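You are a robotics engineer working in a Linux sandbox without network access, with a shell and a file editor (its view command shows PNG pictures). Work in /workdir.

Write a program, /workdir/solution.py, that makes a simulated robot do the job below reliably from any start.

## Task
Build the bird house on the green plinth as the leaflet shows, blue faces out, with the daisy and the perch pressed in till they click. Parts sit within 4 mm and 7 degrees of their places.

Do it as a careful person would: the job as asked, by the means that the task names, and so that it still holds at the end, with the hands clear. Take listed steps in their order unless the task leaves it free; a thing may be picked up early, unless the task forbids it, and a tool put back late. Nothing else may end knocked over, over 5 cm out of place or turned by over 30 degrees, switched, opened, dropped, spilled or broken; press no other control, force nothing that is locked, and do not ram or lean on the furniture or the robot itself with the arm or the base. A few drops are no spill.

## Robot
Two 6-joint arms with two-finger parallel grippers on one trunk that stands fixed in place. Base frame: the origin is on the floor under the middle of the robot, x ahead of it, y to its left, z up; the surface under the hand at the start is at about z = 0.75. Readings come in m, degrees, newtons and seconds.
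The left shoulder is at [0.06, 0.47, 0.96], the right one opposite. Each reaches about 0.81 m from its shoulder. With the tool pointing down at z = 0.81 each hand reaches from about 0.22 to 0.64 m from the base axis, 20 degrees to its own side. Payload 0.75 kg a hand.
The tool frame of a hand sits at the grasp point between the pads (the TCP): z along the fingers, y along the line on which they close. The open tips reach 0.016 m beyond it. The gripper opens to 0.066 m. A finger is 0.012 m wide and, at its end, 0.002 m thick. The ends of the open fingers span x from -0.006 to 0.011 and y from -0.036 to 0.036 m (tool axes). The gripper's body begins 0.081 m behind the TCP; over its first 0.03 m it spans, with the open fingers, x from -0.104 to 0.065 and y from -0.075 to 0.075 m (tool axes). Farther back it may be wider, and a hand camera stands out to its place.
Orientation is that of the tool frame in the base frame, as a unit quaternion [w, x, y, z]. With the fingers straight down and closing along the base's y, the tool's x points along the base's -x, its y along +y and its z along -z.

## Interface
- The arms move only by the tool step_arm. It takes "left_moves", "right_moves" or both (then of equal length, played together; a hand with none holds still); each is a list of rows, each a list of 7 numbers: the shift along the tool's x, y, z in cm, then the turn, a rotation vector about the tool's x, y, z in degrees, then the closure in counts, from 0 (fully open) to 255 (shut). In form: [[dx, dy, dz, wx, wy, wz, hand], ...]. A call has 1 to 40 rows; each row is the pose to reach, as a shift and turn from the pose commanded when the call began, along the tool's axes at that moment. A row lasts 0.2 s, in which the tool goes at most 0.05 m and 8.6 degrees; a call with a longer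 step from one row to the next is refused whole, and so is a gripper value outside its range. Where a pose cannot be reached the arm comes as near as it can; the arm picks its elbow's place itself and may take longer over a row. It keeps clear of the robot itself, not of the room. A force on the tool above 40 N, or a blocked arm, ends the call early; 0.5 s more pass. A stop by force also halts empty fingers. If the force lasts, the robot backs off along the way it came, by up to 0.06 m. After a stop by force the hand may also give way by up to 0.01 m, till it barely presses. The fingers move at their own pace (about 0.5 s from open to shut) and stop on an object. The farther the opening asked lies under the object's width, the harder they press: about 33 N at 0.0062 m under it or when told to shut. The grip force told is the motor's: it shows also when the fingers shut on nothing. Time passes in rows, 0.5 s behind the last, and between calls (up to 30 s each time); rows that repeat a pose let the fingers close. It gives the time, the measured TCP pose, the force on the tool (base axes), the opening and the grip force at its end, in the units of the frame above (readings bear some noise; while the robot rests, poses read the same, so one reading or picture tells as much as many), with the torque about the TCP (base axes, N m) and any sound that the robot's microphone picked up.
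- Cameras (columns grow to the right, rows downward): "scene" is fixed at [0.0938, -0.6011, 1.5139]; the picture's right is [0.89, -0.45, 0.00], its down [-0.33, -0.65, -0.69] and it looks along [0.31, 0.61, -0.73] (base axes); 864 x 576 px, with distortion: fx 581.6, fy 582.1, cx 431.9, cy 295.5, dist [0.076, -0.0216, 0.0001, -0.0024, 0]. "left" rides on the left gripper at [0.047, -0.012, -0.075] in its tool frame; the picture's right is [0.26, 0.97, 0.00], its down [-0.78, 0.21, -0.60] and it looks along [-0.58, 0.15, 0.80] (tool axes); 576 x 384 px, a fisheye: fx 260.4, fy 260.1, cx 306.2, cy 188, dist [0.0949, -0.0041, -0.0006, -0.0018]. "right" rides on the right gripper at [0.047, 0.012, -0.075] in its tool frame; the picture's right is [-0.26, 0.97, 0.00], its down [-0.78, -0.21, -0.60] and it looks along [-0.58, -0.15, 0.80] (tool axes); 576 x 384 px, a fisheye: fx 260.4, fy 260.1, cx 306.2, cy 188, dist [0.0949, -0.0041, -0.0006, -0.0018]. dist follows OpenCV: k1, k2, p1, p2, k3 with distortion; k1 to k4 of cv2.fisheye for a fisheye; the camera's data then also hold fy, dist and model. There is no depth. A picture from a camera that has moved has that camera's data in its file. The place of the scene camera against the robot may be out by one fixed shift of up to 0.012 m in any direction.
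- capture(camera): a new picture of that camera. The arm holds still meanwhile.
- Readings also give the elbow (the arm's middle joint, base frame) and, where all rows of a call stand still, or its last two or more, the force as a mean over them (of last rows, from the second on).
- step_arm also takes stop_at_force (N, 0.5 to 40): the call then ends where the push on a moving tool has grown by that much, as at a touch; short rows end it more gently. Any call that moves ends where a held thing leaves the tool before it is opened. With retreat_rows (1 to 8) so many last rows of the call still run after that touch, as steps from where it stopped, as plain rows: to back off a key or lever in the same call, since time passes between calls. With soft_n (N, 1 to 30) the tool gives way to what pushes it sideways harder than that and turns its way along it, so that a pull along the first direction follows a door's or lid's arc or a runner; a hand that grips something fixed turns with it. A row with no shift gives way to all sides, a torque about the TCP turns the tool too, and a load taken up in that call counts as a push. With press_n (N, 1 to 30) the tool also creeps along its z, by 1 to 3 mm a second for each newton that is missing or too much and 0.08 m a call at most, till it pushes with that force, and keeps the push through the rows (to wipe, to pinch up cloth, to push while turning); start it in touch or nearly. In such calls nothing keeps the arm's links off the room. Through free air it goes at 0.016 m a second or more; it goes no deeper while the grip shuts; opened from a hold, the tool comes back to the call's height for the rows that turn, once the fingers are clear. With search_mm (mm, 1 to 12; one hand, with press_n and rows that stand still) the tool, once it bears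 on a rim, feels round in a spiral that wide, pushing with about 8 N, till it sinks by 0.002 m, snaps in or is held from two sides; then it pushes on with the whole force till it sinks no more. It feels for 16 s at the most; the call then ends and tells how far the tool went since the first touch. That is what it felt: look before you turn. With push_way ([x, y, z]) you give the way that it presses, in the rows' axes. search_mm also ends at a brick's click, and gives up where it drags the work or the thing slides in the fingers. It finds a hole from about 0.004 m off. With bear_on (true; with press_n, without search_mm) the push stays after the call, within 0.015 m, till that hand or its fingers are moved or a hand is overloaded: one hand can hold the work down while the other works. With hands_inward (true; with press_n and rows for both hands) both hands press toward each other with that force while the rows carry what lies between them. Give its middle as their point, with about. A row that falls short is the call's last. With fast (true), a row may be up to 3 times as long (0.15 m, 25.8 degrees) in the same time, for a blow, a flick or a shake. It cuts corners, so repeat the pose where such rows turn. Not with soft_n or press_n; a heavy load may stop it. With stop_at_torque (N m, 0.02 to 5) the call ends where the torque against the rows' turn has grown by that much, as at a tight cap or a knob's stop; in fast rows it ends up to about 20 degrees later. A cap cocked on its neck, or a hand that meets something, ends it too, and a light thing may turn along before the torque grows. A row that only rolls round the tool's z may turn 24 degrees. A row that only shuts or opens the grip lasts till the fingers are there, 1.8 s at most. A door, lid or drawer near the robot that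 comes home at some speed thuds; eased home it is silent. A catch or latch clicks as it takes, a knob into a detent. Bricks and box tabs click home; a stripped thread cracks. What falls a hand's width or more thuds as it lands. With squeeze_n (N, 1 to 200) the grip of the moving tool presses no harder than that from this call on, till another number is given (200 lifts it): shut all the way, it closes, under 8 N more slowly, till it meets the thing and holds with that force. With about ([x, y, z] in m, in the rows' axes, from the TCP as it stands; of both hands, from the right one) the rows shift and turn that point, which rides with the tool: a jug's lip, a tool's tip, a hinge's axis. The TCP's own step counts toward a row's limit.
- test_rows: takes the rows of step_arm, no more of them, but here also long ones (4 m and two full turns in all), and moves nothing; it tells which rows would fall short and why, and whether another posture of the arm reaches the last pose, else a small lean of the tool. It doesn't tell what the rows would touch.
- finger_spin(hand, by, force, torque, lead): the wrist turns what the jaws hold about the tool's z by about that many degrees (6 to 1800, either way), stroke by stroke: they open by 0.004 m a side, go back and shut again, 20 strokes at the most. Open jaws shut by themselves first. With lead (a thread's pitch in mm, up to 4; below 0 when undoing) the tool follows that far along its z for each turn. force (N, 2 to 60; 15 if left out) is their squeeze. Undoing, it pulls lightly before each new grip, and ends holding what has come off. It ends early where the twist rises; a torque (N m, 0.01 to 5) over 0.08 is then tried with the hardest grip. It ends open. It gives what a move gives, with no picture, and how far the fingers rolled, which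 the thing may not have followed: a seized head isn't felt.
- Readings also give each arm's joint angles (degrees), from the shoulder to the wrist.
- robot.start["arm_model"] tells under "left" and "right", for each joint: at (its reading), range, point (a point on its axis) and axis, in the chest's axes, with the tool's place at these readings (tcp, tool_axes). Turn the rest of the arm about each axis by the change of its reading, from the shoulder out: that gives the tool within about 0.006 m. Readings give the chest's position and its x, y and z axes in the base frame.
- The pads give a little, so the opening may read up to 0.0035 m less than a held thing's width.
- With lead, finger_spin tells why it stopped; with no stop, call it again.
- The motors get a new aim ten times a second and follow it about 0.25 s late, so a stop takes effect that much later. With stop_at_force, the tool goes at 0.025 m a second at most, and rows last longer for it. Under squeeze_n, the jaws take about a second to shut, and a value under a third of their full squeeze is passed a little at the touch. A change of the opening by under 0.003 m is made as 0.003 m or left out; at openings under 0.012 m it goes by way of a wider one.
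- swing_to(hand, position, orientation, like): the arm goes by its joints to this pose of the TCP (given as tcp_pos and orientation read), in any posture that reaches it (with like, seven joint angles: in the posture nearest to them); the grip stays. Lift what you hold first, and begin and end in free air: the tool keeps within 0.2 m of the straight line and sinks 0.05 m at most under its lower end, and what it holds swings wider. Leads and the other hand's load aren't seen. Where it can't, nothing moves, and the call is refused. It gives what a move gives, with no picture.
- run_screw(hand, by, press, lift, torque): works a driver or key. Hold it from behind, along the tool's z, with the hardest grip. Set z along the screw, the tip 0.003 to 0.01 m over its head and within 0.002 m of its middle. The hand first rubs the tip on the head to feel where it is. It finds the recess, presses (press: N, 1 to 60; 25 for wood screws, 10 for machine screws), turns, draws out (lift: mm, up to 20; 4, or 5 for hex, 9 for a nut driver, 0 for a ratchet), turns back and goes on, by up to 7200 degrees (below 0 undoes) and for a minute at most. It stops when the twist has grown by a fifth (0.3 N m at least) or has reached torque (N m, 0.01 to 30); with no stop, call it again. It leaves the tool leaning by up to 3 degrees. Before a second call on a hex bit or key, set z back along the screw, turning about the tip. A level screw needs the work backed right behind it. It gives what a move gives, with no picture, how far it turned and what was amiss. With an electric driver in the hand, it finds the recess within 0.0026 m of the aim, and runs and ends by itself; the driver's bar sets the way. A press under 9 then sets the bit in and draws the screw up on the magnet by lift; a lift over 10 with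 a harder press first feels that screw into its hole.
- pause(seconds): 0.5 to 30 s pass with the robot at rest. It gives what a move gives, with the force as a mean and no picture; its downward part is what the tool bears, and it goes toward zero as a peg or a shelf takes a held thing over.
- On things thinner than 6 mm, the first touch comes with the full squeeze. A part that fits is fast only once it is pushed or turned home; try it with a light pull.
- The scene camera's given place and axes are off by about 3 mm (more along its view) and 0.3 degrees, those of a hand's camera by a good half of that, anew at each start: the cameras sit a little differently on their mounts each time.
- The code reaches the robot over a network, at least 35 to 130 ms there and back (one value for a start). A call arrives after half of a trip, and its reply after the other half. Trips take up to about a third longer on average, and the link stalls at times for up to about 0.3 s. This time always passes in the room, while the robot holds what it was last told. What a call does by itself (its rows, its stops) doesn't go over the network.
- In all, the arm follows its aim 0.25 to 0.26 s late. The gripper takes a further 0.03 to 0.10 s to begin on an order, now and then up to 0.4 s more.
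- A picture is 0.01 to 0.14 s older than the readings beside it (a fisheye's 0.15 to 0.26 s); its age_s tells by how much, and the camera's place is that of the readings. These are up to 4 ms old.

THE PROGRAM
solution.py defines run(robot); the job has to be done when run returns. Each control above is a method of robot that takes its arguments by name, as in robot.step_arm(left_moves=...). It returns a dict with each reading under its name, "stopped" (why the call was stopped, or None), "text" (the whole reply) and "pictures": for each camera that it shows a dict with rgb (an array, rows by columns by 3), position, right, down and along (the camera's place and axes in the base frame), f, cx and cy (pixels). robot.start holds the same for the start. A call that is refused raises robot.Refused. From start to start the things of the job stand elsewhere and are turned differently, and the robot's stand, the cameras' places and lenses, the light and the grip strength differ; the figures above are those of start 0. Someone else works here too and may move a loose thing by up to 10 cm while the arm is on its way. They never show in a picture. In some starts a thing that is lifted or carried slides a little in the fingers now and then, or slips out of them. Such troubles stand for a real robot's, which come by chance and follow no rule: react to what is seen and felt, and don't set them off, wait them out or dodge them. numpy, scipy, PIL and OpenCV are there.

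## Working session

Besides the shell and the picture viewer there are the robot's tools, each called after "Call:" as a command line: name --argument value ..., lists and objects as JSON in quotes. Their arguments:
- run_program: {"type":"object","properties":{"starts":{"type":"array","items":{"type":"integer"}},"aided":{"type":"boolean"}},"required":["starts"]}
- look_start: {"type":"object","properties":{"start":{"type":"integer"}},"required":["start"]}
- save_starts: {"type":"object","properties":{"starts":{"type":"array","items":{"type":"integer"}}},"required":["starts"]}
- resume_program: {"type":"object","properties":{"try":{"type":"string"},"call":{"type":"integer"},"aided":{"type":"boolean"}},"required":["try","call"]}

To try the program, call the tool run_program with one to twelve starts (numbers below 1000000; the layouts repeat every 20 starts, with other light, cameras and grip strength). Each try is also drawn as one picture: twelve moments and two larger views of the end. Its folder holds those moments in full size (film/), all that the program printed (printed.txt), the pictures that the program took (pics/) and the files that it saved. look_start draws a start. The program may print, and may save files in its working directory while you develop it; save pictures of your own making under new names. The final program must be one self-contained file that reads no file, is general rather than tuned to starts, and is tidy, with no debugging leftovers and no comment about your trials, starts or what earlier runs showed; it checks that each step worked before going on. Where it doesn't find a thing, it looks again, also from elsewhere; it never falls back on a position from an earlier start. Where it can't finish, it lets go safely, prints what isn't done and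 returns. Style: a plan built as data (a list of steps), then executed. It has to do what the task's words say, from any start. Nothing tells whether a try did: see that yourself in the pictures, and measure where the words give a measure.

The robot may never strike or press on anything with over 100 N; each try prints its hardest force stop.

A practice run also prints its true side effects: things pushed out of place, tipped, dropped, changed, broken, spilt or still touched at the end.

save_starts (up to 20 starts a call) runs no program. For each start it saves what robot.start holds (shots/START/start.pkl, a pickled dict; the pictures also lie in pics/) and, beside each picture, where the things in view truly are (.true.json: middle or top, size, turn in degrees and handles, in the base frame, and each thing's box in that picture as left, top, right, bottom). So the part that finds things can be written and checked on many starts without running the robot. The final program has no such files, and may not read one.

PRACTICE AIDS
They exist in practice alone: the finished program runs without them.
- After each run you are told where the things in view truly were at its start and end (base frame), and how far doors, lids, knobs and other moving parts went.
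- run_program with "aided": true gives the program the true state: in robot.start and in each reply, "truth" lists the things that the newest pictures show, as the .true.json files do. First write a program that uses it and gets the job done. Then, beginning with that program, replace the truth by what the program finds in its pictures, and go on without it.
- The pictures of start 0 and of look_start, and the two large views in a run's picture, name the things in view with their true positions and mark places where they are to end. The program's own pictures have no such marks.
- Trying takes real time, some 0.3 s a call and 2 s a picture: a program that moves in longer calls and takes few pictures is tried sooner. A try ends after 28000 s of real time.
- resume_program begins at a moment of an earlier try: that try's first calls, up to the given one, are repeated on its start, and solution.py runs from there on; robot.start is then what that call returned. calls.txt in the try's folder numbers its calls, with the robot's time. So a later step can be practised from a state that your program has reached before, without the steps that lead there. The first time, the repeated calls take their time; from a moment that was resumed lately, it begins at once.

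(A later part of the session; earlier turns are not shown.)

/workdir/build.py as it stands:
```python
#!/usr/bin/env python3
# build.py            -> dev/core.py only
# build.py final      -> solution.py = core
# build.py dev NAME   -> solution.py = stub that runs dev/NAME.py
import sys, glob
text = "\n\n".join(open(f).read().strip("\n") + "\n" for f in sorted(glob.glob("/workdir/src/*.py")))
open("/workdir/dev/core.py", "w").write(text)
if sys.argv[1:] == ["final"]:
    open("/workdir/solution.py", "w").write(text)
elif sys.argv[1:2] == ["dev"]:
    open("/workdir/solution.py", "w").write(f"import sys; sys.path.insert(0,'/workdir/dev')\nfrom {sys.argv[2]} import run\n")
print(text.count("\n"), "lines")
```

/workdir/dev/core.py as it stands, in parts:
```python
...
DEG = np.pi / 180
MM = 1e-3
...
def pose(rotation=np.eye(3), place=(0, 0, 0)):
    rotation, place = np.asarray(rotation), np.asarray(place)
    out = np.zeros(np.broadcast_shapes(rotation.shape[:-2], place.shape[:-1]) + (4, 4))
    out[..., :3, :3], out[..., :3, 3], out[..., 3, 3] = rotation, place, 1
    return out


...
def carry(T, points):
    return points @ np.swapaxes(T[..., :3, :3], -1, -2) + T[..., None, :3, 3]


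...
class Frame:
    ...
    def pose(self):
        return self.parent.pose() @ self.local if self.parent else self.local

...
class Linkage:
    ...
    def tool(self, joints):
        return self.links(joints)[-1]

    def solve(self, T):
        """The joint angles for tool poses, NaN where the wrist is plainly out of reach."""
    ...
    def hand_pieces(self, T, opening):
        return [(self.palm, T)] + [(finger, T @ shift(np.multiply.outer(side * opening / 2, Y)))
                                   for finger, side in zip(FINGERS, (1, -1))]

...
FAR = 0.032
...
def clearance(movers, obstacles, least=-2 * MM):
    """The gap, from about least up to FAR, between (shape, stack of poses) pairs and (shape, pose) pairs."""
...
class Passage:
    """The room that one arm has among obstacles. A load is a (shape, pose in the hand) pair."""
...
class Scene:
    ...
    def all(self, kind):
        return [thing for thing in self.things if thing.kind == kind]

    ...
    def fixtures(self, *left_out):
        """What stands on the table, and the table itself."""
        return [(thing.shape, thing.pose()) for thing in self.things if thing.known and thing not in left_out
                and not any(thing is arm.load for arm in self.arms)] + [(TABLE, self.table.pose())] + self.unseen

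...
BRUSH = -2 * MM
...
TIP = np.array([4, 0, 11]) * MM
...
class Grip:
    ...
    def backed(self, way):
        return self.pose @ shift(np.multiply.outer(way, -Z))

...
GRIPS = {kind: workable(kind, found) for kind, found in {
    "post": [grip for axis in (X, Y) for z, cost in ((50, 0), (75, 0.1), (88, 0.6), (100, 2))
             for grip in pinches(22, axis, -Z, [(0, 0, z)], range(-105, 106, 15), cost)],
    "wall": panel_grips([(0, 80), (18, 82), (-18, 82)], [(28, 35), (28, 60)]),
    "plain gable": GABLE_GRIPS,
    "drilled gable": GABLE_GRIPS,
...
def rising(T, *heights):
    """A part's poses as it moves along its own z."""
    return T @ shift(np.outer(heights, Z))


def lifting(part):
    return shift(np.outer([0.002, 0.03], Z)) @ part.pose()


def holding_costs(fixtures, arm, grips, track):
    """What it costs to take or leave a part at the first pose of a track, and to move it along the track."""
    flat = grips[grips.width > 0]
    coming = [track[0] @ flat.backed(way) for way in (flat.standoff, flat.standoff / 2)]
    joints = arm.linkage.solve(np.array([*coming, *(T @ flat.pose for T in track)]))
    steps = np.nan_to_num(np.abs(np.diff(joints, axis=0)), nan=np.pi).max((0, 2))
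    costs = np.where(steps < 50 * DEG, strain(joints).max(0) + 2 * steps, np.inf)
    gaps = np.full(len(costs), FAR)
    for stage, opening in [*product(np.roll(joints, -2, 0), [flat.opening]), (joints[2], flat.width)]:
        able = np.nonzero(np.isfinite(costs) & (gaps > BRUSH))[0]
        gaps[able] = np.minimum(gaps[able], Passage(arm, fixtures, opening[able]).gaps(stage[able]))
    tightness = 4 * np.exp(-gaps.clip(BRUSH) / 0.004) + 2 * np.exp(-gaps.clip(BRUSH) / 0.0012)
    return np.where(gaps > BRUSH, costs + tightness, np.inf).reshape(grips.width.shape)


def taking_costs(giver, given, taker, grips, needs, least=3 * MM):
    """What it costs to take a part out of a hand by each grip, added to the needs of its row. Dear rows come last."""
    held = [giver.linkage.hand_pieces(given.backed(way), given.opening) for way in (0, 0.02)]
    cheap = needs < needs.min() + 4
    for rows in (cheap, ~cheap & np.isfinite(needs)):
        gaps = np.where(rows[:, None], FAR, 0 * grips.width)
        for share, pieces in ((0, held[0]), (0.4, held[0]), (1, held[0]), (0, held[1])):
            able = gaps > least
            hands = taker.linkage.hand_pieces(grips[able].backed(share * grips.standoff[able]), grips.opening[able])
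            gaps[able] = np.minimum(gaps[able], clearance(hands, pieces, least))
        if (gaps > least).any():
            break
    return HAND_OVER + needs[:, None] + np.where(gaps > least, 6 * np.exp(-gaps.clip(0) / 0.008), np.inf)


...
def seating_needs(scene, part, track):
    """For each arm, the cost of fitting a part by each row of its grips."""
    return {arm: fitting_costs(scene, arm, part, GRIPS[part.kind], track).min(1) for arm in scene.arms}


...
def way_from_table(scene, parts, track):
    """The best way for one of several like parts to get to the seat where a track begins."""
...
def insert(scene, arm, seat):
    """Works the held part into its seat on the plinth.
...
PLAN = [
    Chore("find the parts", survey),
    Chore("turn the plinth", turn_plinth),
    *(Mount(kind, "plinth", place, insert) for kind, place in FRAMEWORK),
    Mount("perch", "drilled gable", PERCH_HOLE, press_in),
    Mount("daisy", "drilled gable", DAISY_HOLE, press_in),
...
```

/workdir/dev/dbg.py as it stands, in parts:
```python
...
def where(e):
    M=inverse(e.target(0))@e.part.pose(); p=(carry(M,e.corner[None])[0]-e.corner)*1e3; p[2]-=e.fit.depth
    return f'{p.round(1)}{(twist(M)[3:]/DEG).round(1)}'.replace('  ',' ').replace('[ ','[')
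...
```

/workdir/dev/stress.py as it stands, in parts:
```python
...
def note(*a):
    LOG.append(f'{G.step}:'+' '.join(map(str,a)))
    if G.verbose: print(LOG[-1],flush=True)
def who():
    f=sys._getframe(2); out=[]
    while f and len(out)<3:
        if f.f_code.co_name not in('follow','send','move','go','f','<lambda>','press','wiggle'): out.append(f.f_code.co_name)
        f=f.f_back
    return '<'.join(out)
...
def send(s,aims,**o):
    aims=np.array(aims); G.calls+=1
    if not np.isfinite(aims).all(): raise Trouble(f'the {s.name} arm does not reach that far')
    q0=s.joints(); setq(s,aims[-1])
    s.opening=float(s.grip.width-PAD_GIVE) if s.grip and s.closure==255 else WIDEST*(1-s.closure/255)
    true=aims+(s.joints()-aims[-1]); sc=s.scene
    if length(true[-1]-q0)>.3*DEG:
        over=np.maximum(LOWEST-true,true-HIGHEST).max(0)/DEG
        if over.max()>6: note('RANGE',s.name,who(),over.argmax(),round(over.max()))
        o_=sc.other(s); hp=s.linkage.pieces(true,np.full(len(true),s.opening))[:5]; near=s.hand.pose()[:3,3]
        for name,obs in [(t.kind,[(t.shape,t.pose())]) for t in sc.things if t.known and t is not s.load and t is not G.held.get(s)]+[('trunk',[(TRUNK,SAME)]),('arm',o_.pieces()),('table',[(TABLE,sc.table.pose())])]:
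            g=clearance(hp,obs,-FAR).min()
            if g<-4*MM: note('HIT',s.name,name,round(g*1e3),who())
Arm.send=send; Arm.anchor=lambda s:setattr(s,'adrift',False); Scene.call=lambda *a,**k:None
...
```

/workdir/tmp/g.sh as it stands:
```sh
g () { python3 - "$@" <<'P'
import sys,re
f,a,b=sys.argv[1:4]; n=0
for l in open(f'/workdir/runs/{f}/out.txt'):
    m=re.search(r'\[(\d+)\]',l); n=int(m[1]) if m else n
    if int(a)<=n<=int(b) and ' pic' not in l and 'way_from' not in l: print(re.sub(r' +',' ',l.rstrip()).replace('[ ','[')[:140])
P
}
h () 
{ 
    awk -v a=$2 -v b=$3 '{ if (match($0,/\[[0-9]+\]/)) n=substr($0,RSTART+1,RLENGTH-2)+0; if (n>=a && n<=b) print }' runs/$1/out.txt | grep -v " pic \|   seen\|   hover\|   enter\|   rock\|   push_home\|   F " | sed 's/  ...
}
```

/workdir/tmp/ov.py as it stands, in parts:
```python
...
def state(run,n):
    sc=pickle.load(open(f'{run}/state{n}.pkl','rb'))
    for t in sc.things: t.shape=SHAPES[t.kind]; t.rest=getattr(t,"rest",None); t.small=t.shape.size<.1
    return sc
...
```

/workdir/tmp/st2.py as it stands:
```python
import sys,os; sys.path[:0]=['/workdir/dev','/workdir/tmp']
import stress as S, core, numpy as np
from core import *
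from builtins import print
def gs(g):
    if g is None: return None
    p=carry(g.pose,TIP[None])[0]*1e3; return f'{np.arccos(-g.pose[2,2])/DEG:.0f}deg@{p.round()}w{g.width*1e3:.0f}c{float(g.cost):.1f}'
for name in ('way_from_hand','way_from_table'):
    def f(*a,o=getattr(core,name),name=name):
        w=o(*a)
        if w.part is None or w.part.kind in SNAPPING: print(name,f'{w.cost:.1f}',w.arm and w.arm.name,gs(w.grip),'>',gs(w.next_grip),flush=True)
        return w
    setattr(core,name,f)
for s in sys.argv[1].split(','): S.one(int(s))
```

View /workdir/runs/065_start1000/film.png

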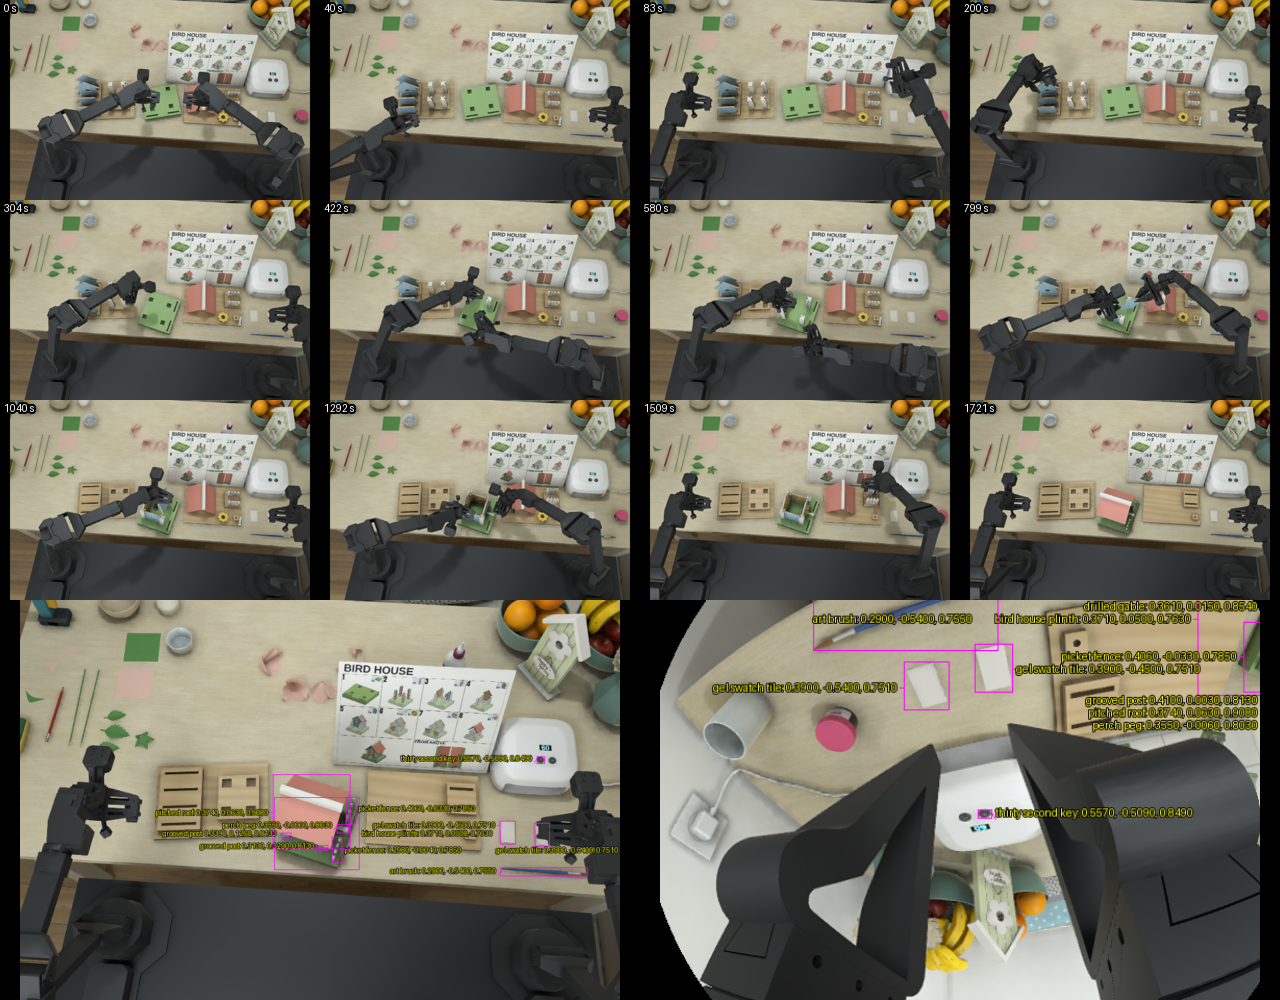

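```bash
cd /workdir; python3 - <<'E'
import glob,os,cv2,numpy as np
fs=sorted(glob.glob('runs/065_start1000/pics/*.png'),key=lambda f:int(os.path.basename(f).split('_')[0]))
fs=[f for f in fs if 600<=int(os.path.basename(f).split('_')[0])<=750 and 'scene' not in f]
print([os.path.basename(f)[:-4] for f in fs])
ims=[]
for f in fs[:30]:
    im=cv2.resize(cv2.imread(f),(320,213)); cv2.putText(im,os.path.basename(f)[:-4],(3,14),0,.5,(0,0,255),1); ims.append(im)
while len(ims)%6: ims.append(ims[0]*0)
cv2.imwrite('tmp/a.jpg',np.vstack([np.hstack(ims[i:i+6]) for i in range(0,len(ims),6)]))
E
awk '$1>=555 && $1<=680 {printf "%s:%s%s ", $1,$2,substr($4,1,2)}' runs/065_start1000/calls.txt
```

```text
['605_left', '606_right', '619_left', '620_right', '625_left', '626_right', '631_left', '634_left', '637_left', '643_right', '646_right', '656_right', '659_right', '668_right', '672_left', '673_right', '676_left', '677_right', '685_left', '688_left', '694_left', '695_right', '725_left', '726_right', '732_right', '735_right', '738_right', '741_right', '744_right', '747_right', '750_right']
555:1074.3pa 556:1074.3ca 557:1074.5ca 558:1077.2st 559:1078.8st 560:1080.3st 561:1083.9st 562:1085.5st 563:1087.1st 564:1088.7st 565:1090.2st 566:1092.8st 567:1093.8st 568:1095.4pa 569:1095.4ca 570:1095.5ca 571:1098.2st 572:1099.7st 573:1102.3st 574:1103.9pa 575:1103.9ca 576:1104.0ca 577:1109.6st 578:1111.3st 579:1113.3st 580:1114.8pa 581:1114.9ca 582:1118.3st 583:1119.9pa 584:1119.9ca 585:1123.3st 586:1124.8pa 587:1124.9ca 588:1134.1st 589:1139.0st 590:1142.6st 591:1146.0st 592:1147.5pa 593:1147.6ca 594:1150.0st 595:1151.5pa 596:1151.6ca 597:1153.8st 598:1155.1sw 599:1155.9sw 600:1160.9st 601:1164.3st 602:1165.7st 603:1169.7st 604:1171.2pa 605:1171.3ca 606:1173.9st 607:1175.5pa 608:1175.5ca 609:1177.7st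 610:1179.1st 611:1180.4st 612:1182.0st 613:1183.4st 614:1185.0st 615:1186.9st 616:1188.5pa 617:1188.5ca 618:1194.8st 619:1200.0st 620:1201.6pa 621:1201.7ca 622:1201.8ca 623:1207.5st 624:1209.0pa 625:1209.1ca 626:1209.2ca 627:1212.1st 628:1213.6st 629:1225.4st 630:1229.1st 631:1232.5st 632:1234.0pa 633:1234.1ca 634:1236.2st 635:1237.8pa 636:1237.9ca 637:1239.9st 638:1241.3st 639:1242.8st 640:1244.2st 641:1245.8pa 642:1245.8ca 643:1245.9ca 644:1248.5st 645:1249.8st 646:1251.4st 647:1253.0st 648:1254.6st 649:1257.1st 650:1259.7st 651:1262.3st 652:1264.9st 653:1267.5st 654:1268.9st 655:1270.2st 656:1271.6st 657:1273.0st 658:1274.4st 659:1275.8st 660:1277.1st 661:1278.5st 662:1279.8st 663:1281.2st 664:1282.2st 665:1283.2st 666:1284.7st 667:1286.9st 668:1287.9st 669:1289.5st 670:1291.6st 671:1293.2pa 672:1293.2ca 673:1293.4ca 674:1298.3st 675:1301.9st 676:1303.9st 677:1306.9st 678:1308.4pa 679:1308.5ca 680:1312.5st 
```

View /workdir/tmp/a.jpg

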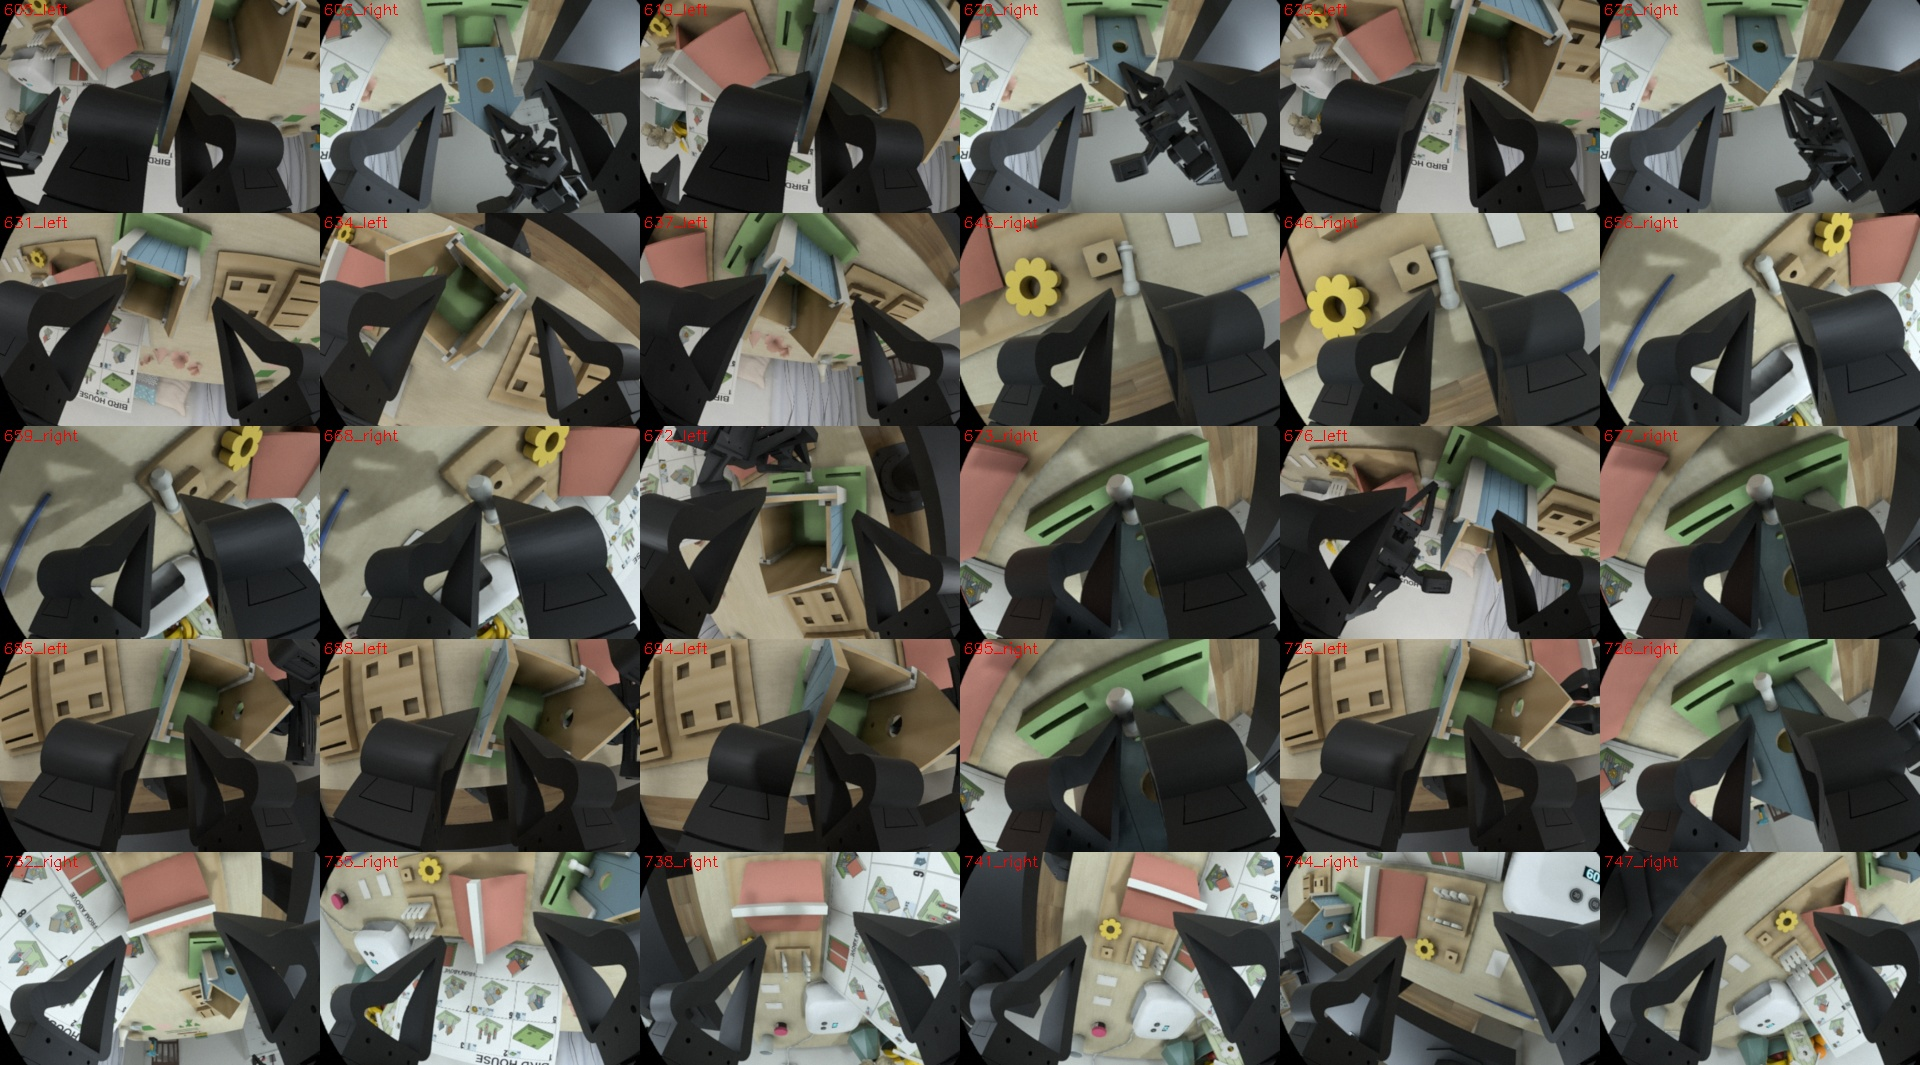

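```bash
cd /workdir; cat > tmp/t1.py <<'E'
import sys; sys.path[:0]=['/workdir/dev','/workdir/tmp']
from ov import *
from core import *
from builtins import print
sc=state('runs/062_start200',506); L,R=sc.arms
pe,=sc.all('perch'); G=GRIPS['perch']
def gs(g):
    p=carry(g.pose,TIP[None])[0]*1e3; return f'{np.arccos(-g.pose[2,2])/DEG:.0f}@{p[2]:.0f}w{g.width*1e3:.0f}'
fx=sc.fixtures(pe)
c=holding_costs(fx,R,G,lifting(pe))
seat=PLAN[10].seat(sc); track=rising(seat.pose(),0,.0025,.017)
w=way_from_table(sc,[pe],track); print(w.cost,gs(w.grip),w.next_grip and gs(w.next_grip))
needs=seating_needs(sc,pe,track)
for i in np.argsort(c,None)[:400]:
    r,k=np.unravel_index(i,c.shape)
    if not np.isfinite(c[r,k]): break
    if k!=c[r].argmin(): continue
    g=G[r,k]; ways=np.array([0,4,8,12,16,22,30,45])*MM
    gaps=Passage(R,fx,g.opening).gaps(R.linkage.solve(pe.pose()@g.backed(ways)))
    print(gs(g),k,f'{c[r,k]:.1f} need {needs[R][r]:.1f}',(gaps*1e3).round(1),(pe.pose()@g.pose)[:3,2].round(2))
E
./build.py; python3 tmp/t1.py; sed -n 1,60p src/65*
```

```text
2615 lines
19.14257941848301 70@27w11 None
90@42w16 0 2.1 need 33.7 [ 2.   6.   8.4 10.3 11.5 13.6 20.2 30. ] [ 0.03 -0.   -1.  ]
105@42w16 0 2.2 need inf [ 1.3  5.2  5.7  7.8  8.3 10.7 18.5 30. ] [-0.23  0.04 -0.97]
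90@24w49 0 2.3 need inf [ 3.4  5.2  7.   6.9  7.3 13.3 21.3 30. ] [ 0.03 -0.   -1.  ]
90@42w16 0 2.4 need inf [ 2.   6.   9.8 11.  12.8 13.6 20.2 30. ] [ 0.03 -0.   -1.  ]
90@24w49 0 2.6 need inf [ 2.3  3.7  5.1  6.6  7.3 13.3 21.3 30. ] [ 0.03 -0.   -1.  ]
105@42w16 0 2.8 need inf [ 1.3  5.2  6.7  8.2  9.6 10.7 18.5 30. ] [-0.23  0.04 -0.97]
120@42w16 0 3.2 need inf [ 0.6  3.3  2.5  4.5  5.4  8.2 15.2 20.8] [-0.47  0.08 -0.88]
120@42w16 0 3.4 need inf [ 0.8  4.   4.2  5.3  6.9  8.2 15.2 23.3] [-0.47  0.08 -0.88]
75@42w16 0 3.7 need 19.8 [ 1.2  5.   8.8 12.7 15.6 17.2 20.4 30. ] [ 0.28 -0.05 -0.96]
60@42w16 0 5.3 need 19.4 [ 0.8  4.2  7.6 11.  14.4 14.9 10.8  3.7] [ 0.52 -0.09 -0.85]
100@27w11 22 10.8 need inf [-2.2 -0.6  2.4  5.8  9.3 14.4 21.3 30. ] [-0.07  0.51 -0.86]
90@27w11 22 11.8 need inf [-2.7 -0.4  3.   6.5  9.7 14.9 21.9 30. ] [ 0.11  0.49 -0.87]
90@27w11 22 11.9 need inf [-2.7 -0.4  3.   6.5  9.7 14.9 19.3 25.4] [ 0.11  0.49 -0.87]
100@27w11 22 12.3 need inf [-2.2 -0.6  2.4  5.8  9.3 14.4 21.3 30. ] [-0.07  0.51 -0.86]
110@27w11 22 13.1 need inf [-2.5 -0.6  1.7  5.   8.3 13.2 19.8 23.9] [-0.24  0.52 -0.82]
110@27w11 22 13.4 need inf [-2.5 -0.6  1.7  5.   8.3 13.2 19.8 25.5] [-0.24  0.52 -0.82]
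120@27w11 22 15.5 need inf [-2.8 -0.7  1.   4.   7.1 11.7 17.8 25.4] [-0.4   0.51 -0.76]
80@27w11 22 15.9 need inf [-2.2  0.2  3.6  6.9  9.9 14.  20.8 30. ] [ 0.28  0.45 -0.85]
80@27w11 22 16.0 need inf [-3.1 -0.7  1.7  0.6 -0.5  2.  -0.2  5.9] [ 0.28  0.45 -0.85]
70@27w11 22 16.3 need 2.8 [-2.4 -0.4  2.8  6.1  9.3 14.  19.1 26.4] [ 0.44  0.4  -0.8 ]
90@18w11 22 17.5 need inf [-2.7 -0.4  3.1  6.5 10.  15.2 22.1 30. ] [ 0.11  0.49 -0.87]
90@18w11 22 17.6 need inf [-2.7 -0.4  3.1  6.5 10.  15.2 22.1 26.5] [ 0.11  0.49 -0.87]
# ---------------------------------------------------------------------------------- clear passages

FAR = 0.032
TABLE = Shape(500).block(rectangle(700, 0, 1000, 2400), -150, 0).done()
UNSEEN = Shape(500).block(rectangle(700, 0, 1000, 2400), 700, 940).block(rectangle(900, 0, 700, 2400), 700, 1050).done()
STREWN = Shape(500).block(rectangle(700, 0, 1000, 2400), 700, 778).done()
PEDESTAL = Shape(200).block(rectangle(-15, 0, 150, 150), -400, -20).done()
TRUNK = Shape(500).block(rectangle(0, 0, 390, 2000), 0, 855).done()


def clearance(movers, obstacles, least=-2 * MM):
    """The gap, from about least up to FAR, between (shape, stack of poses) pairs and (shape, pose) pairs."""
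    count = max(len(poses) for _, poses in movers)
    gaps = np.full(count, FAR)
    for (shape, poses), (obstacle, T) in product(movers, obstacles):
        relative = np.broadcast_to(inverse(T) @ poses, (count, 4, 4))
        coarse = max(0, shape.spacing - 6) * 0.4 * MM
        rough = obstacle.distance(carry(relative, shape.middle[None]))[:, 0] - shape.radius - coarse
        near = np.nonzero((rough < gaps) & (gaps > least))[0]
        for part in np.array_split(near, len(near) // 200 + 1):
            points = carry(relative[part], shape.skin)
            close = length(points - obstacle.middle) < obstacle.radius + FAR
            distances = np.full(close.shape, FAR + coarse)
            distances[close] = obstacle.distance(points[close])
            gaps[part] = np.minimum(gaps[part], distances.min(1, initial=np.inf) - coarse)
    return gaps


def outreach(joints):
    """How far the wrist lies ahead of the waist's axis. An arm must not pass over that axis."""
    lift, elbow = joints[..., 1], joints[..., 2]
    return UPPER_ARM[0] * np.cos(lift) + UPPER_ARM[2] * np.sin(lift) + FOREARM * np.sin(lift + elbow)


def strain(joints):
    """How awkward postures are; infinite outside the working range."""
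    room = np.nan_to_num(np.minimum(joints - LOWEST, HIGHEST - joints), nan=-1)
    cost = np.exp(-np.abs(room) / (12 * DEG)).sum(-1) + 0.3 * np.nan_to_num(joints[..., 3]) ** 2
    return np.where((room > 0).all(-1), cost, np.inf)


class Passage:
    """The room that one arm has among obstacles. A load is a (shape, pose in the hand) pair."""

    def __init__(self, arm, obstacles, opening, load=None):
        self.linkage, self.obstacles, self.opening, self.load = arm.linkage, obstacles, opening, load

    def gaps(self, joints):
        gaps = np.full(len(joints), -np.inf)
        able = outreach(joints) > 0.08
        if able.any():
            *hand, wrist, lower, upper = self.linkage.pieces(joints[able], (self.opening * np.ones(len(joints)))[able])
            if self.load:
                hand.append((self.load[0], hand[0][1] @ self.load[1]))
            gaps[able] = np.min([clearance([*hand, wrist, lower], [*self.obstacles, (TRUNK, SAME)]),
                                 clearance(hand, [lower]) + 0.012,
                                 clearance(hand, [upper, (PEDESTAL, shift(self.linkage.shoulder))]) - 0.002], axis=0)
        return gaps

    def steps(self, start, end, way=0.035, angle=7.5 * DEG):
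```

```bash
cd /workdir; cat > tmp/sheet.py <<'E'
import glob,os,cv2,sys,numpy as np
num=lambda f:int(os.path.basename(f).split('_')[0])
fs=sorted(glob.glob(f'runs/{sys.argv[1]}/pics/*.png'),key=num)
fs=[f for f in fs if int(sys.argv[2])<=num(f)<=int(sys.argv[3]) and 'scene' not in f]
ims=[]
for f in fs[:36]:
    im=cv2.resize(cv2.imread(f),(320,213)); cv2.putText(im,os.path.basename(f)[:-4],(3,14),0,.5,(0,0,255),1); ims.append(im)
while len(ims)%6: ims.append(ims[0]*0)
cv2.imwrite('tmp/a.jpg',np.vstack([np.hstack(ims[i:i+6]) for i in range(0,len(ims),6)]))
E
python3 tmp/sheet.py 065_start1000 375 510; python3 - <<'E'
import sys; sys.path.insert(0,'tmp'); from ed import sub
sub('76','''    tightness = 4 * np.exp(-gaps.clip(BRUSH) / 0.004) + 2 * np.exp(-gaps.clip(BRUSH) / 0.0012)
    return np.where(gaps > BRUSH, costs + tightness, np.inf).reshape(grips.width.shape)
''','''    gaps = gaps.clip(BRUSH)
    tightness = 4 * np.exp(-gaps / 0.004) + 2 * np.exp(-gaps / 0.0012) + 12 * gaps.clip(max=0) / BRUSH
    return np.where(gaps > BRUSH, costs + tightness, np.inf).reshape(grips.width.shape)
''')
E
./build.py; python3 tmp/t1.py | head -1
```

```text
2616 lines
19.604982548588776 90@24w49 120@18w11
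```

View /workdir/tmp/a.jpg

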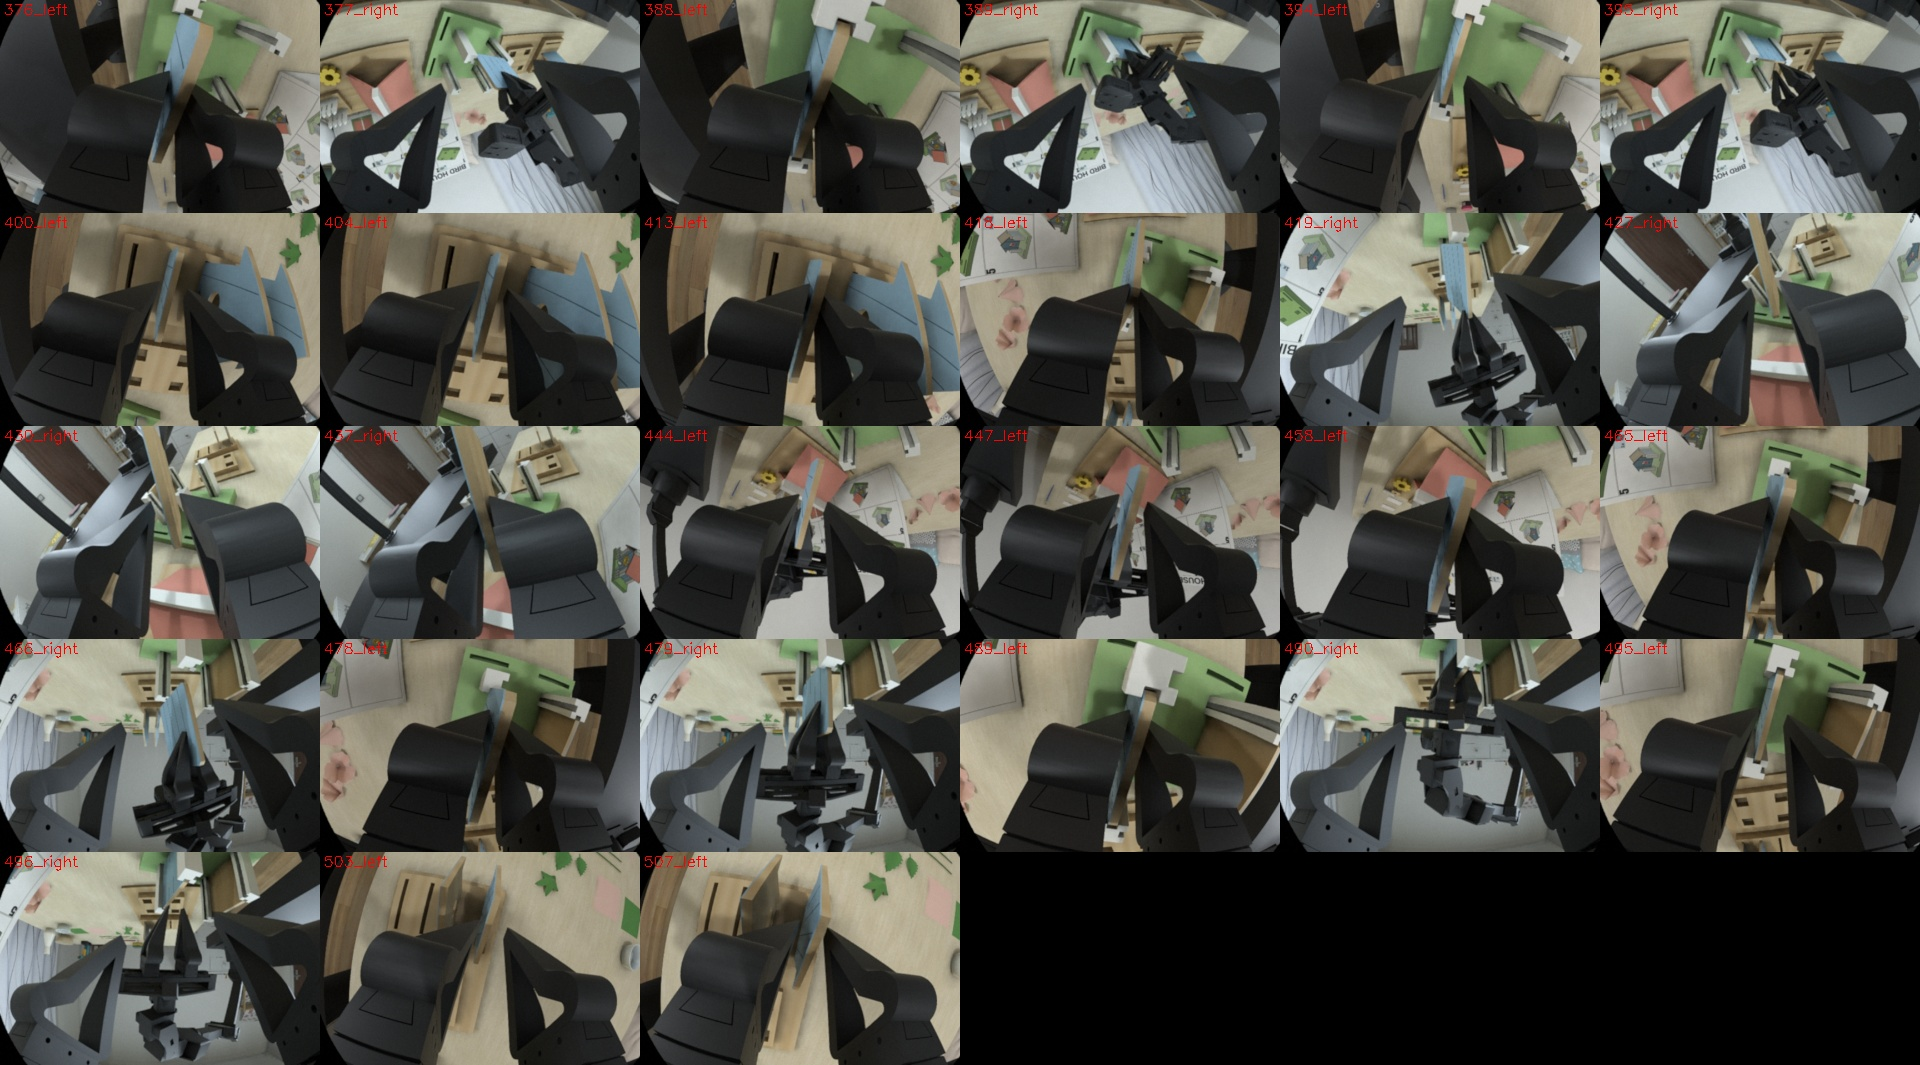

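```bash
cd /workdir; export OMP_NUM_THREADS=1; (GRIPS=1 python3 dev/stress.py 7000,7004,7006 > tmp/s_g.txt 2>&1 &);  GRIPS=1 python3 dev/stress.py 7010,7018,7016; sleep 20; cat tmp/s_g.txt
```

```text
7010 L10  (0.361 +0.037 -17) p75/15 p75/15 p75/0 p75/0 w64/0 w74/30 p114/15 d114/30 f44/20 f44/20 r89/30 ok 107s
7018 L18 plinth moved 39,3 (0.375 -0.105 -26) p75/30 p75/30 p75/30 p75/15 w66/30 w35/50 wa> p114/30 d114/60 f44/20 f44/10 r89/15 ok 95s 
      7:HIT left arm -7 let_go<hand_over<ho_
7016 L16 perch moved -19,-41 (0.393 -0.016 4) p75/30 p75/15 p75/15 p75/0 w66/15 w74/30 p114/30 d114/60 f44/20 f44/20 r88/30 ok 74s
7000 L0  (0.372 +0.048 -13) p75/15 p75/15 p75/0 p75/0 w64/0 w74/30 p114/15 d114/30 pe> pe> f44/20 f44/20 r89/30 ok 117s
7004 L4 left board moved 84,18 (0.379 -0.098 -26) p75/45 p75/30 p75/30 p75/15 w66/30 w35/50 wa> p114/30 d114/45 perch=31 pe> pe> f44/10 f44/10 r89/15 ok 106s 
      7:HIT left arm -13 let_go<hand_over<ho_ 
      10:HIT right table -8 pinch<pinch_<take
```

```bash
cd /workdir; cat tmp/s_g.txt | tail -2; cat > tmp/t2.py <<'E'
import sys; sys.path[:0]=['/workdir/dev','/workdir/tmp']
from ov import *
from core import *
from builtins import print
sc=state(sys.argv[1],int(sys.argv[2])); L,R=sc.arms
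pe,=sc.all('perch'); G=GRIPS['perch']; print(pe.pose().round(3))
def gs(g):
    p=carry(g.pose,TIP[None])[0]*1e3; return f'{np.arccos(-g.pose[2,2])/DEG:.0f}@{p[2]:.0f}w{g.width*1e3:.0f}'
fx=sc.fixtures(pe)
c=holding_costs(fx,R,G,lifting(pe))
seat=PLAN[10].seat(sc); track=rising(seat.pose(),0,.0025,.017)
w=way_from_table(sc,[pe],track); print(w.cost,gs(w.grip),w.next_grip and gs(w.next_grip))
needs=seating_needs(sc,pe,track); n=0
for i in np.argsort(c,None)[:400]:
    r,k=np.unravel_index(i,c.shape)
    if not np.isfinite(c[r,k]) or n>14: break
    if k!=c[r].argmin(): continue
    n+=1
    g=G[r,k]; ways=np.array([0,4,8,12,16,22,30,45])*MM
    gaps=Passage(R,fx,g.opening).gaps(R.linkage.solve(pe.pose()@g.backed(ways)))
    print(gs(g),k,f'{c[r,k]:.1f} need {needs[R][r]:.1f}',(gaps*1e3).round(1),(pe.pose()@g.pose)[:3,2].round(2))
E
python3 tmp/t2.py runs/064_start224 581; . tmp/g.sh; grep "way_from" runs/064_start224/out.txt | sed 's/  */ /g' | cut -c1-150 | sed -n 9,28p
```

```text
      10:HIT right table -8 pinch<pinch_<take
7006 L6  (0.405 -0.036 -10) p88/45 p75/15 p75/30 p75/15 w66/15 w82/45 p114/30 d114/45 f44/20 f44/20 r89/15 ok 87s
[[-0.63 -0.01  0.78  0.45]
 [ 0.78 -0.    0.63 -0.57]
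 [-0.    1.    0.01  0.76]
 [ 0.    0.    0.    1.  ]]
16.65618025059116 90@18w11 90@24w49
90@24w49 23 2.3 need inf [ 1.6  5.5  9.3 12.6 14.2 15.7 21.3 24.9] [ 0.17 -0.2  -0.97]
90@18w11 23 3.8 need inf [-0.4  1.8  1.1  1.3  1.5  2.   3.7  7.9] [ 0.17 -0.2  -0.97]
90@18w11 23 4.2 need inf [-0.1  0.9  1.7  1.7  3.1  3.   3.6  8.3] [ 0.17 -0.2  -0.97]
90@24w49 23 4.5 need inf [-0.4  2.9  6.1  8.5 10.7 14.2 18.7 26.8] [ 0.17 -0.2  -0.97]
100@18w11 23 4.6 need inf [-0.7  1.8  1.7  2.6  2.3  2.1  4.   8.5] [ 0.3  -0.09 -0.95]
90@27w11 23 6.0 need inf [-1.5 -0.4  0.3  2.7  2.1  1.5  3.6  7.8] [ 0.17 -0.2  -0.97]
70@18w11 23 6.4 need inf [-1.   0.6  0.9  1.   1.4  3.1  5.6  9.4] [-0.1  -0.4  -0.91]
90@42w16 23 6.4 need inf [-1.7  0.3  0.1  1.4  0.9  1.8  4.9  9.5] [ 0.17 -0.2  -0.97]
100@27w11 23 8.0 need inf [-0.6 -0.4  0.5  1.6  2.   1.6  4.3  7.6] [ 0.3  -0.09 -0.95]
90@42w16 23 11.6 need 29.8 [-2.  -1.   0.1 -0.4  0.1  0.6  2.4  6.6] [ 0.17 -0.2  -0.97]
90@27w11 23 13.9 need inf [-1.3 -1.3  0.3  1.   1.7  1.8  3.8  7.7] [ 0.17 -0.2  -0.97]
120@18w11 23 16.4 need inf [-2.3 -2.6 -1.8  0.1  2.7  7.  11.5 16.9] [ 0.54  0.14 -0.83]
100@27w11 23 17.2 need inf [-1.  -0.7  0.5  1.4  1.8  2.1  3.3  8. ] [ 0.3  -0.09 -0.95]
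 [307] 730s way_from_table (1s) 3.4 left 30deg@[18. 0. 66.]w6 > None
 [321] 747s way_from_hand (3s) 10.2 left 14deg@[17. -0. 70.]w6 > 130deg@[-28. 0. 35.]w6
 [339] 773s way_from_hand (0s) 5.8 right 128deg@[-28. 0. 36.]w6 > 30deg@[18. 0. 66.]w6
 [358] 797s way_from_hand (0s) 2.0 left 29deg@[18. 0. 67.]w6 > None
 [398] 853s way_from_table (1s) 8.3 left 50deg@[28. 0. 60.]w6 > 15deg@[ 0. 0. 80.]w6
 [415] 871s way_from_hand (0s) 6.7 left 51deg@[29. -0. 60.]w6 > 15deg@[ 0. 0. 72.]w6
 [437] 901s way_from_hand (0s) 1.5 right 15deg@[-2. -0. 70.]w6 > None
 [474] 957s way_from_table (1s) 2.4 left 45deg@[ -0. 0. 114.]w6 > None
 [487] 971s way_from_hand (0s) 0.9 left 45deg@[ -0. -0. 114.]w6 > None
 [528] 1036s way_from_table (1s) 2.3 left 45deg@[ 0. 0. 114.]w6 > None
 [543] 1055s way_from_hand (0s) 1.8 left 45deg@[ 1. -0. 113.]w6 > None
 [581] 1125s way_from_table (5s) 16.7 right 90deg@[ 1. 5. 19.]w11 > 90deg@[-5. 0. 24.]w49
 [608] 1166s way_from_table (7s) 22.9 right 90deg@[ 2. 5. 24.]w49 > 120deg@[-3. -2. 15.]w11
 [621] 1185s way_from_hand (5s) 17.3 right 90deg@[ 3. 4. 25.]w49 > 120deg@[-4. -1. 15.]w11
 [638] 1218s way_from_hand (1s) 11.8 left 119deg@[-3. -1. 14.]w11 > 60deg@[-2. 3. 30.]w11
 [656] 1243s way_from_hand (0s) 5.1 right 60deg@[-2. 4. 30.]w11 > None
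 [718] 1376s way_from_table (0s) 10.6 right 30deg@[-1. 2. 19.]w49 > None
 [733] 1396s way_from_hand (0s) 9.2 right 30deg@[-0. 1. 19.]w49 > None
 [793] 1511s way_from_table (1s) 2.9 right 20deg@[ 0. -0. 44.]w60 > None
 [810] 1529s way_from_hand (0s) 1.7 right 20deg@[ 0. -0. 45.]w60 > None
```

```bash
cd /workdir; python3 - <<'E'
s=open('dev/stress.py').read()
s=s.replace("if g<-4*MM: note('HIT',s.name,name,round(g*1e3),who())","if g<-4*MM: note('HIT',s.name,name,round(g*1e3),who(),[(i,j,int(c.argmin()),len(c)) for i,h in enumerate(hp) for j,o in enumerate(obs) if (c:=clearance([h],[o],-FAR)).min()<-4*MM])")
open('dev/stress.py','w').write(s)
E
export OMP_NUM_THREADS=1; (UPTO=8 python3 dev/stress.py 7018,7038 > tmp/s_g.txt 2>&1 &);  UPTO=11 python3 dev/stress.py 7004,7004 | head -4 & sleep 85; cat tmp/s_g.txt; pkill -f stress.py; grep -n -A25 "def move" src/60*
```

```text
7018 L18 plinth moved 39,3 (0.375 -0.105 -26) wa> ok 51s 
      7:HIT left arm -7 let_go<hand_over<ho_ [(0, 0, 5, 9)]
129:    def move(self, T, step=0.015, within=np.inf, point=PAD):
130-        """Goes straight to a hand pose, and corrects until a point of the hand is near enough or meets something."""
131-        free, left = self.force, self.follow(self.line(T, step))
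132-        for _ in range(4):
133-            short, = carry(T, point[None]) - carry(self.hand.pose(), point[None])
134-            if length(short) < within:
135-                break
136-            if (free - self.force) @ unit(short) > 10:
137-                return self.ease()
138-            self.trim += 0.7 * np.clip(left, -0.4 * DEG, 0.4 * DEG)
139-            left = self.follow(self.line(T))
140-
141-    def press(self, poses, force):
142-        """Moves the load through poses, pushing with a force at its foot."""
143-        joints = self.linkage.solve(np.array(poses) @ inverse(self.load.local))
144-        pushes = [self.give(q, force, T[:3, 3]) for q, T in zip(joints, poses)]
145-        self.follow(joints, np.array(pushes), relax=False)
146-
147-    def bear(self, force):
148-        """Pushes with the pads from where the hand is."""
149-        joints, pads = self.joints(), carry(self.hand.pose(), PAD[None])[0]
150-        self.follow(np.array([joints] * 2), self.give(joints, force, pads), relax=False)
151-
152-    def ease(self):
153-        """Stops pushing: the command goes to where the arm is."""
154-        self.send([self.holding(self.linkage.read)] * 2)
7004 L4 left board moved 84,18 (0.379 -0.098 -26) wa> perch=31 pe> pe> ok 77s 
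      7:HIT left arm -13 let_go<hand_over<ho_ [(0, 0, 6, 10)] 
      10:HIT right table -8 pinch<pinch_<take [(2, 0, 2, 6)]
```

```bash
cd /workdir; python3 - <<'E'
import sys; sys.path.insert(0,'tmp'); from ed import sub
sub('76','''    held = [giver.linkage.hand_pieces(given.backed(way), given.opening) for way in (0, 0.02)]
''','''    held = [giver.linkage.hand_pieces(given.backed(way), given.opening) for way in np.linspace(0, given.standoff, 4)]
''')
sub('76','''((0, held[0]), (0.4, held[0]), (1, held[0]), (0, held[1])):''','''[*product((0, 0.4, 1), held[:1]), *product([0], held[1:])]:''')
s=open('dev/stress.py').read()
s=s.replace("            if g<-4*MM: note(","            if g<-4*MM and name=='table' and os.environ.get('V'): print((s.linkage.tool(true)[:,:3,3]*1e3).round(),(true/DEG).round(),s.opening,[f.name for f in traceback.extract_stack()[-6:]],flush=True)\n            if g<-4*MM: note(")
open('dev/stress.py','w').write(s)
E
./build.py; export OMP_NUM_THREADS=1; (GRIPS=1 UPTO=11 python3 dev/stress.py 7018,7038 > tmp/s_g.txt 2>&1 &); V=1 UPTO=11 python3 tmp/st2.py 7004; cat tmp/s_g.txt
```

```text
2616 lines
way_from_table 31.3 right 75deg@[ 0.  0. 42.]w16c9.0 > None
[[ 474. -540.  774.]
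 [ 474. -542.  767.]
 [ 476. -545.  761.]
 [ 476. -545.  761.]
 [ 476. -545.  761.]
 [ 478. -544.  767.]] [[ -1.  32. 104. -25.  47. 162.]
 [ -1.  33. 104. -26.  46. 162.]
 [ -2.  34. 104. -26.  45. 163.]
 [ -2.  34. 104. -26.  45. 163.]
 [ -2.  34. 104. -26.  45. 163.]
 [ -2.  33. 104. -26.  45. 163.]] 0.02303529411764706 ['pinch_', 'pinch', 'move', '<lambda>', 'follow', 'send']
way_from_hand 15.1 right 75deg@[-0. -1. 41.]w16c9.0 > 90deg@[ 0.  0. 24.]w49c1.5
way_from_hand 7.0 left 90deg@[ 2. -2. 25.]w49c1.5 > 60deg@[ 0.  0. 27.]w11c0.0
way_from_hand 2.0 right 61deg@[-0. -0. 25.]w11c0.0 > None
7004 L4 left board moved 84,18 (0.379 -0.098 -26) wa> perch=31 pe> pe> ok 83s 
      10:HIT right table -8 pinch<pinch_<take [(2, 0, 2, 6)]
7018 L18 plinth moved 39,3 (0.375 -0.105 -26) p75/30 p75/30 p75/30 p75/15 w66/30 w35/50 wa> p114/30 d114/60 ok 66s
```

```bash
cd /workdir; pkill -f stress.py; awk 'length>120' src/*; ./build.py final; python3 -c "import ast;ast.parse(open('solution.py').read())"; cp solution.py tmp/final_066.py; cp -r src tmp/src_2235; diff tmp/final_065.py solution.py
```

```text
2616 lines
1732c1732,1733
<     tightness = 4 * np.exp(-gaps.clip(BRUSH) / 0.004) + 2 * np.exp(-gaps.clip(BRUSH) / 0.0012)
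---
>     gaps = gaps.clip(BRUSH)
>     tightness = 4 * np.exp(-gaps / 0.004) + 2 * np.exp(-gaps / 0.0012) + 12 * gaps.clip(max=0) / BRUSH
1738c1739
<     held = [giver.linkage.hand_pieces(given.backed(way), given.opening) for way in (0, 0.02)]
---
>     held = [giver.linkage.hand_pieces(given.backed(way), given.opening) for way in np.linspace(0, given.standoff, 4)]
1742c1743
<         for share, pieces in ((0, held[0]), (0.4, held[0]), (1, held[0]), (0, held[1])):
---
>         for share, pieces in [*product((0, 0.4, 1), held[:1]), *product([0], held[1:])]:
```

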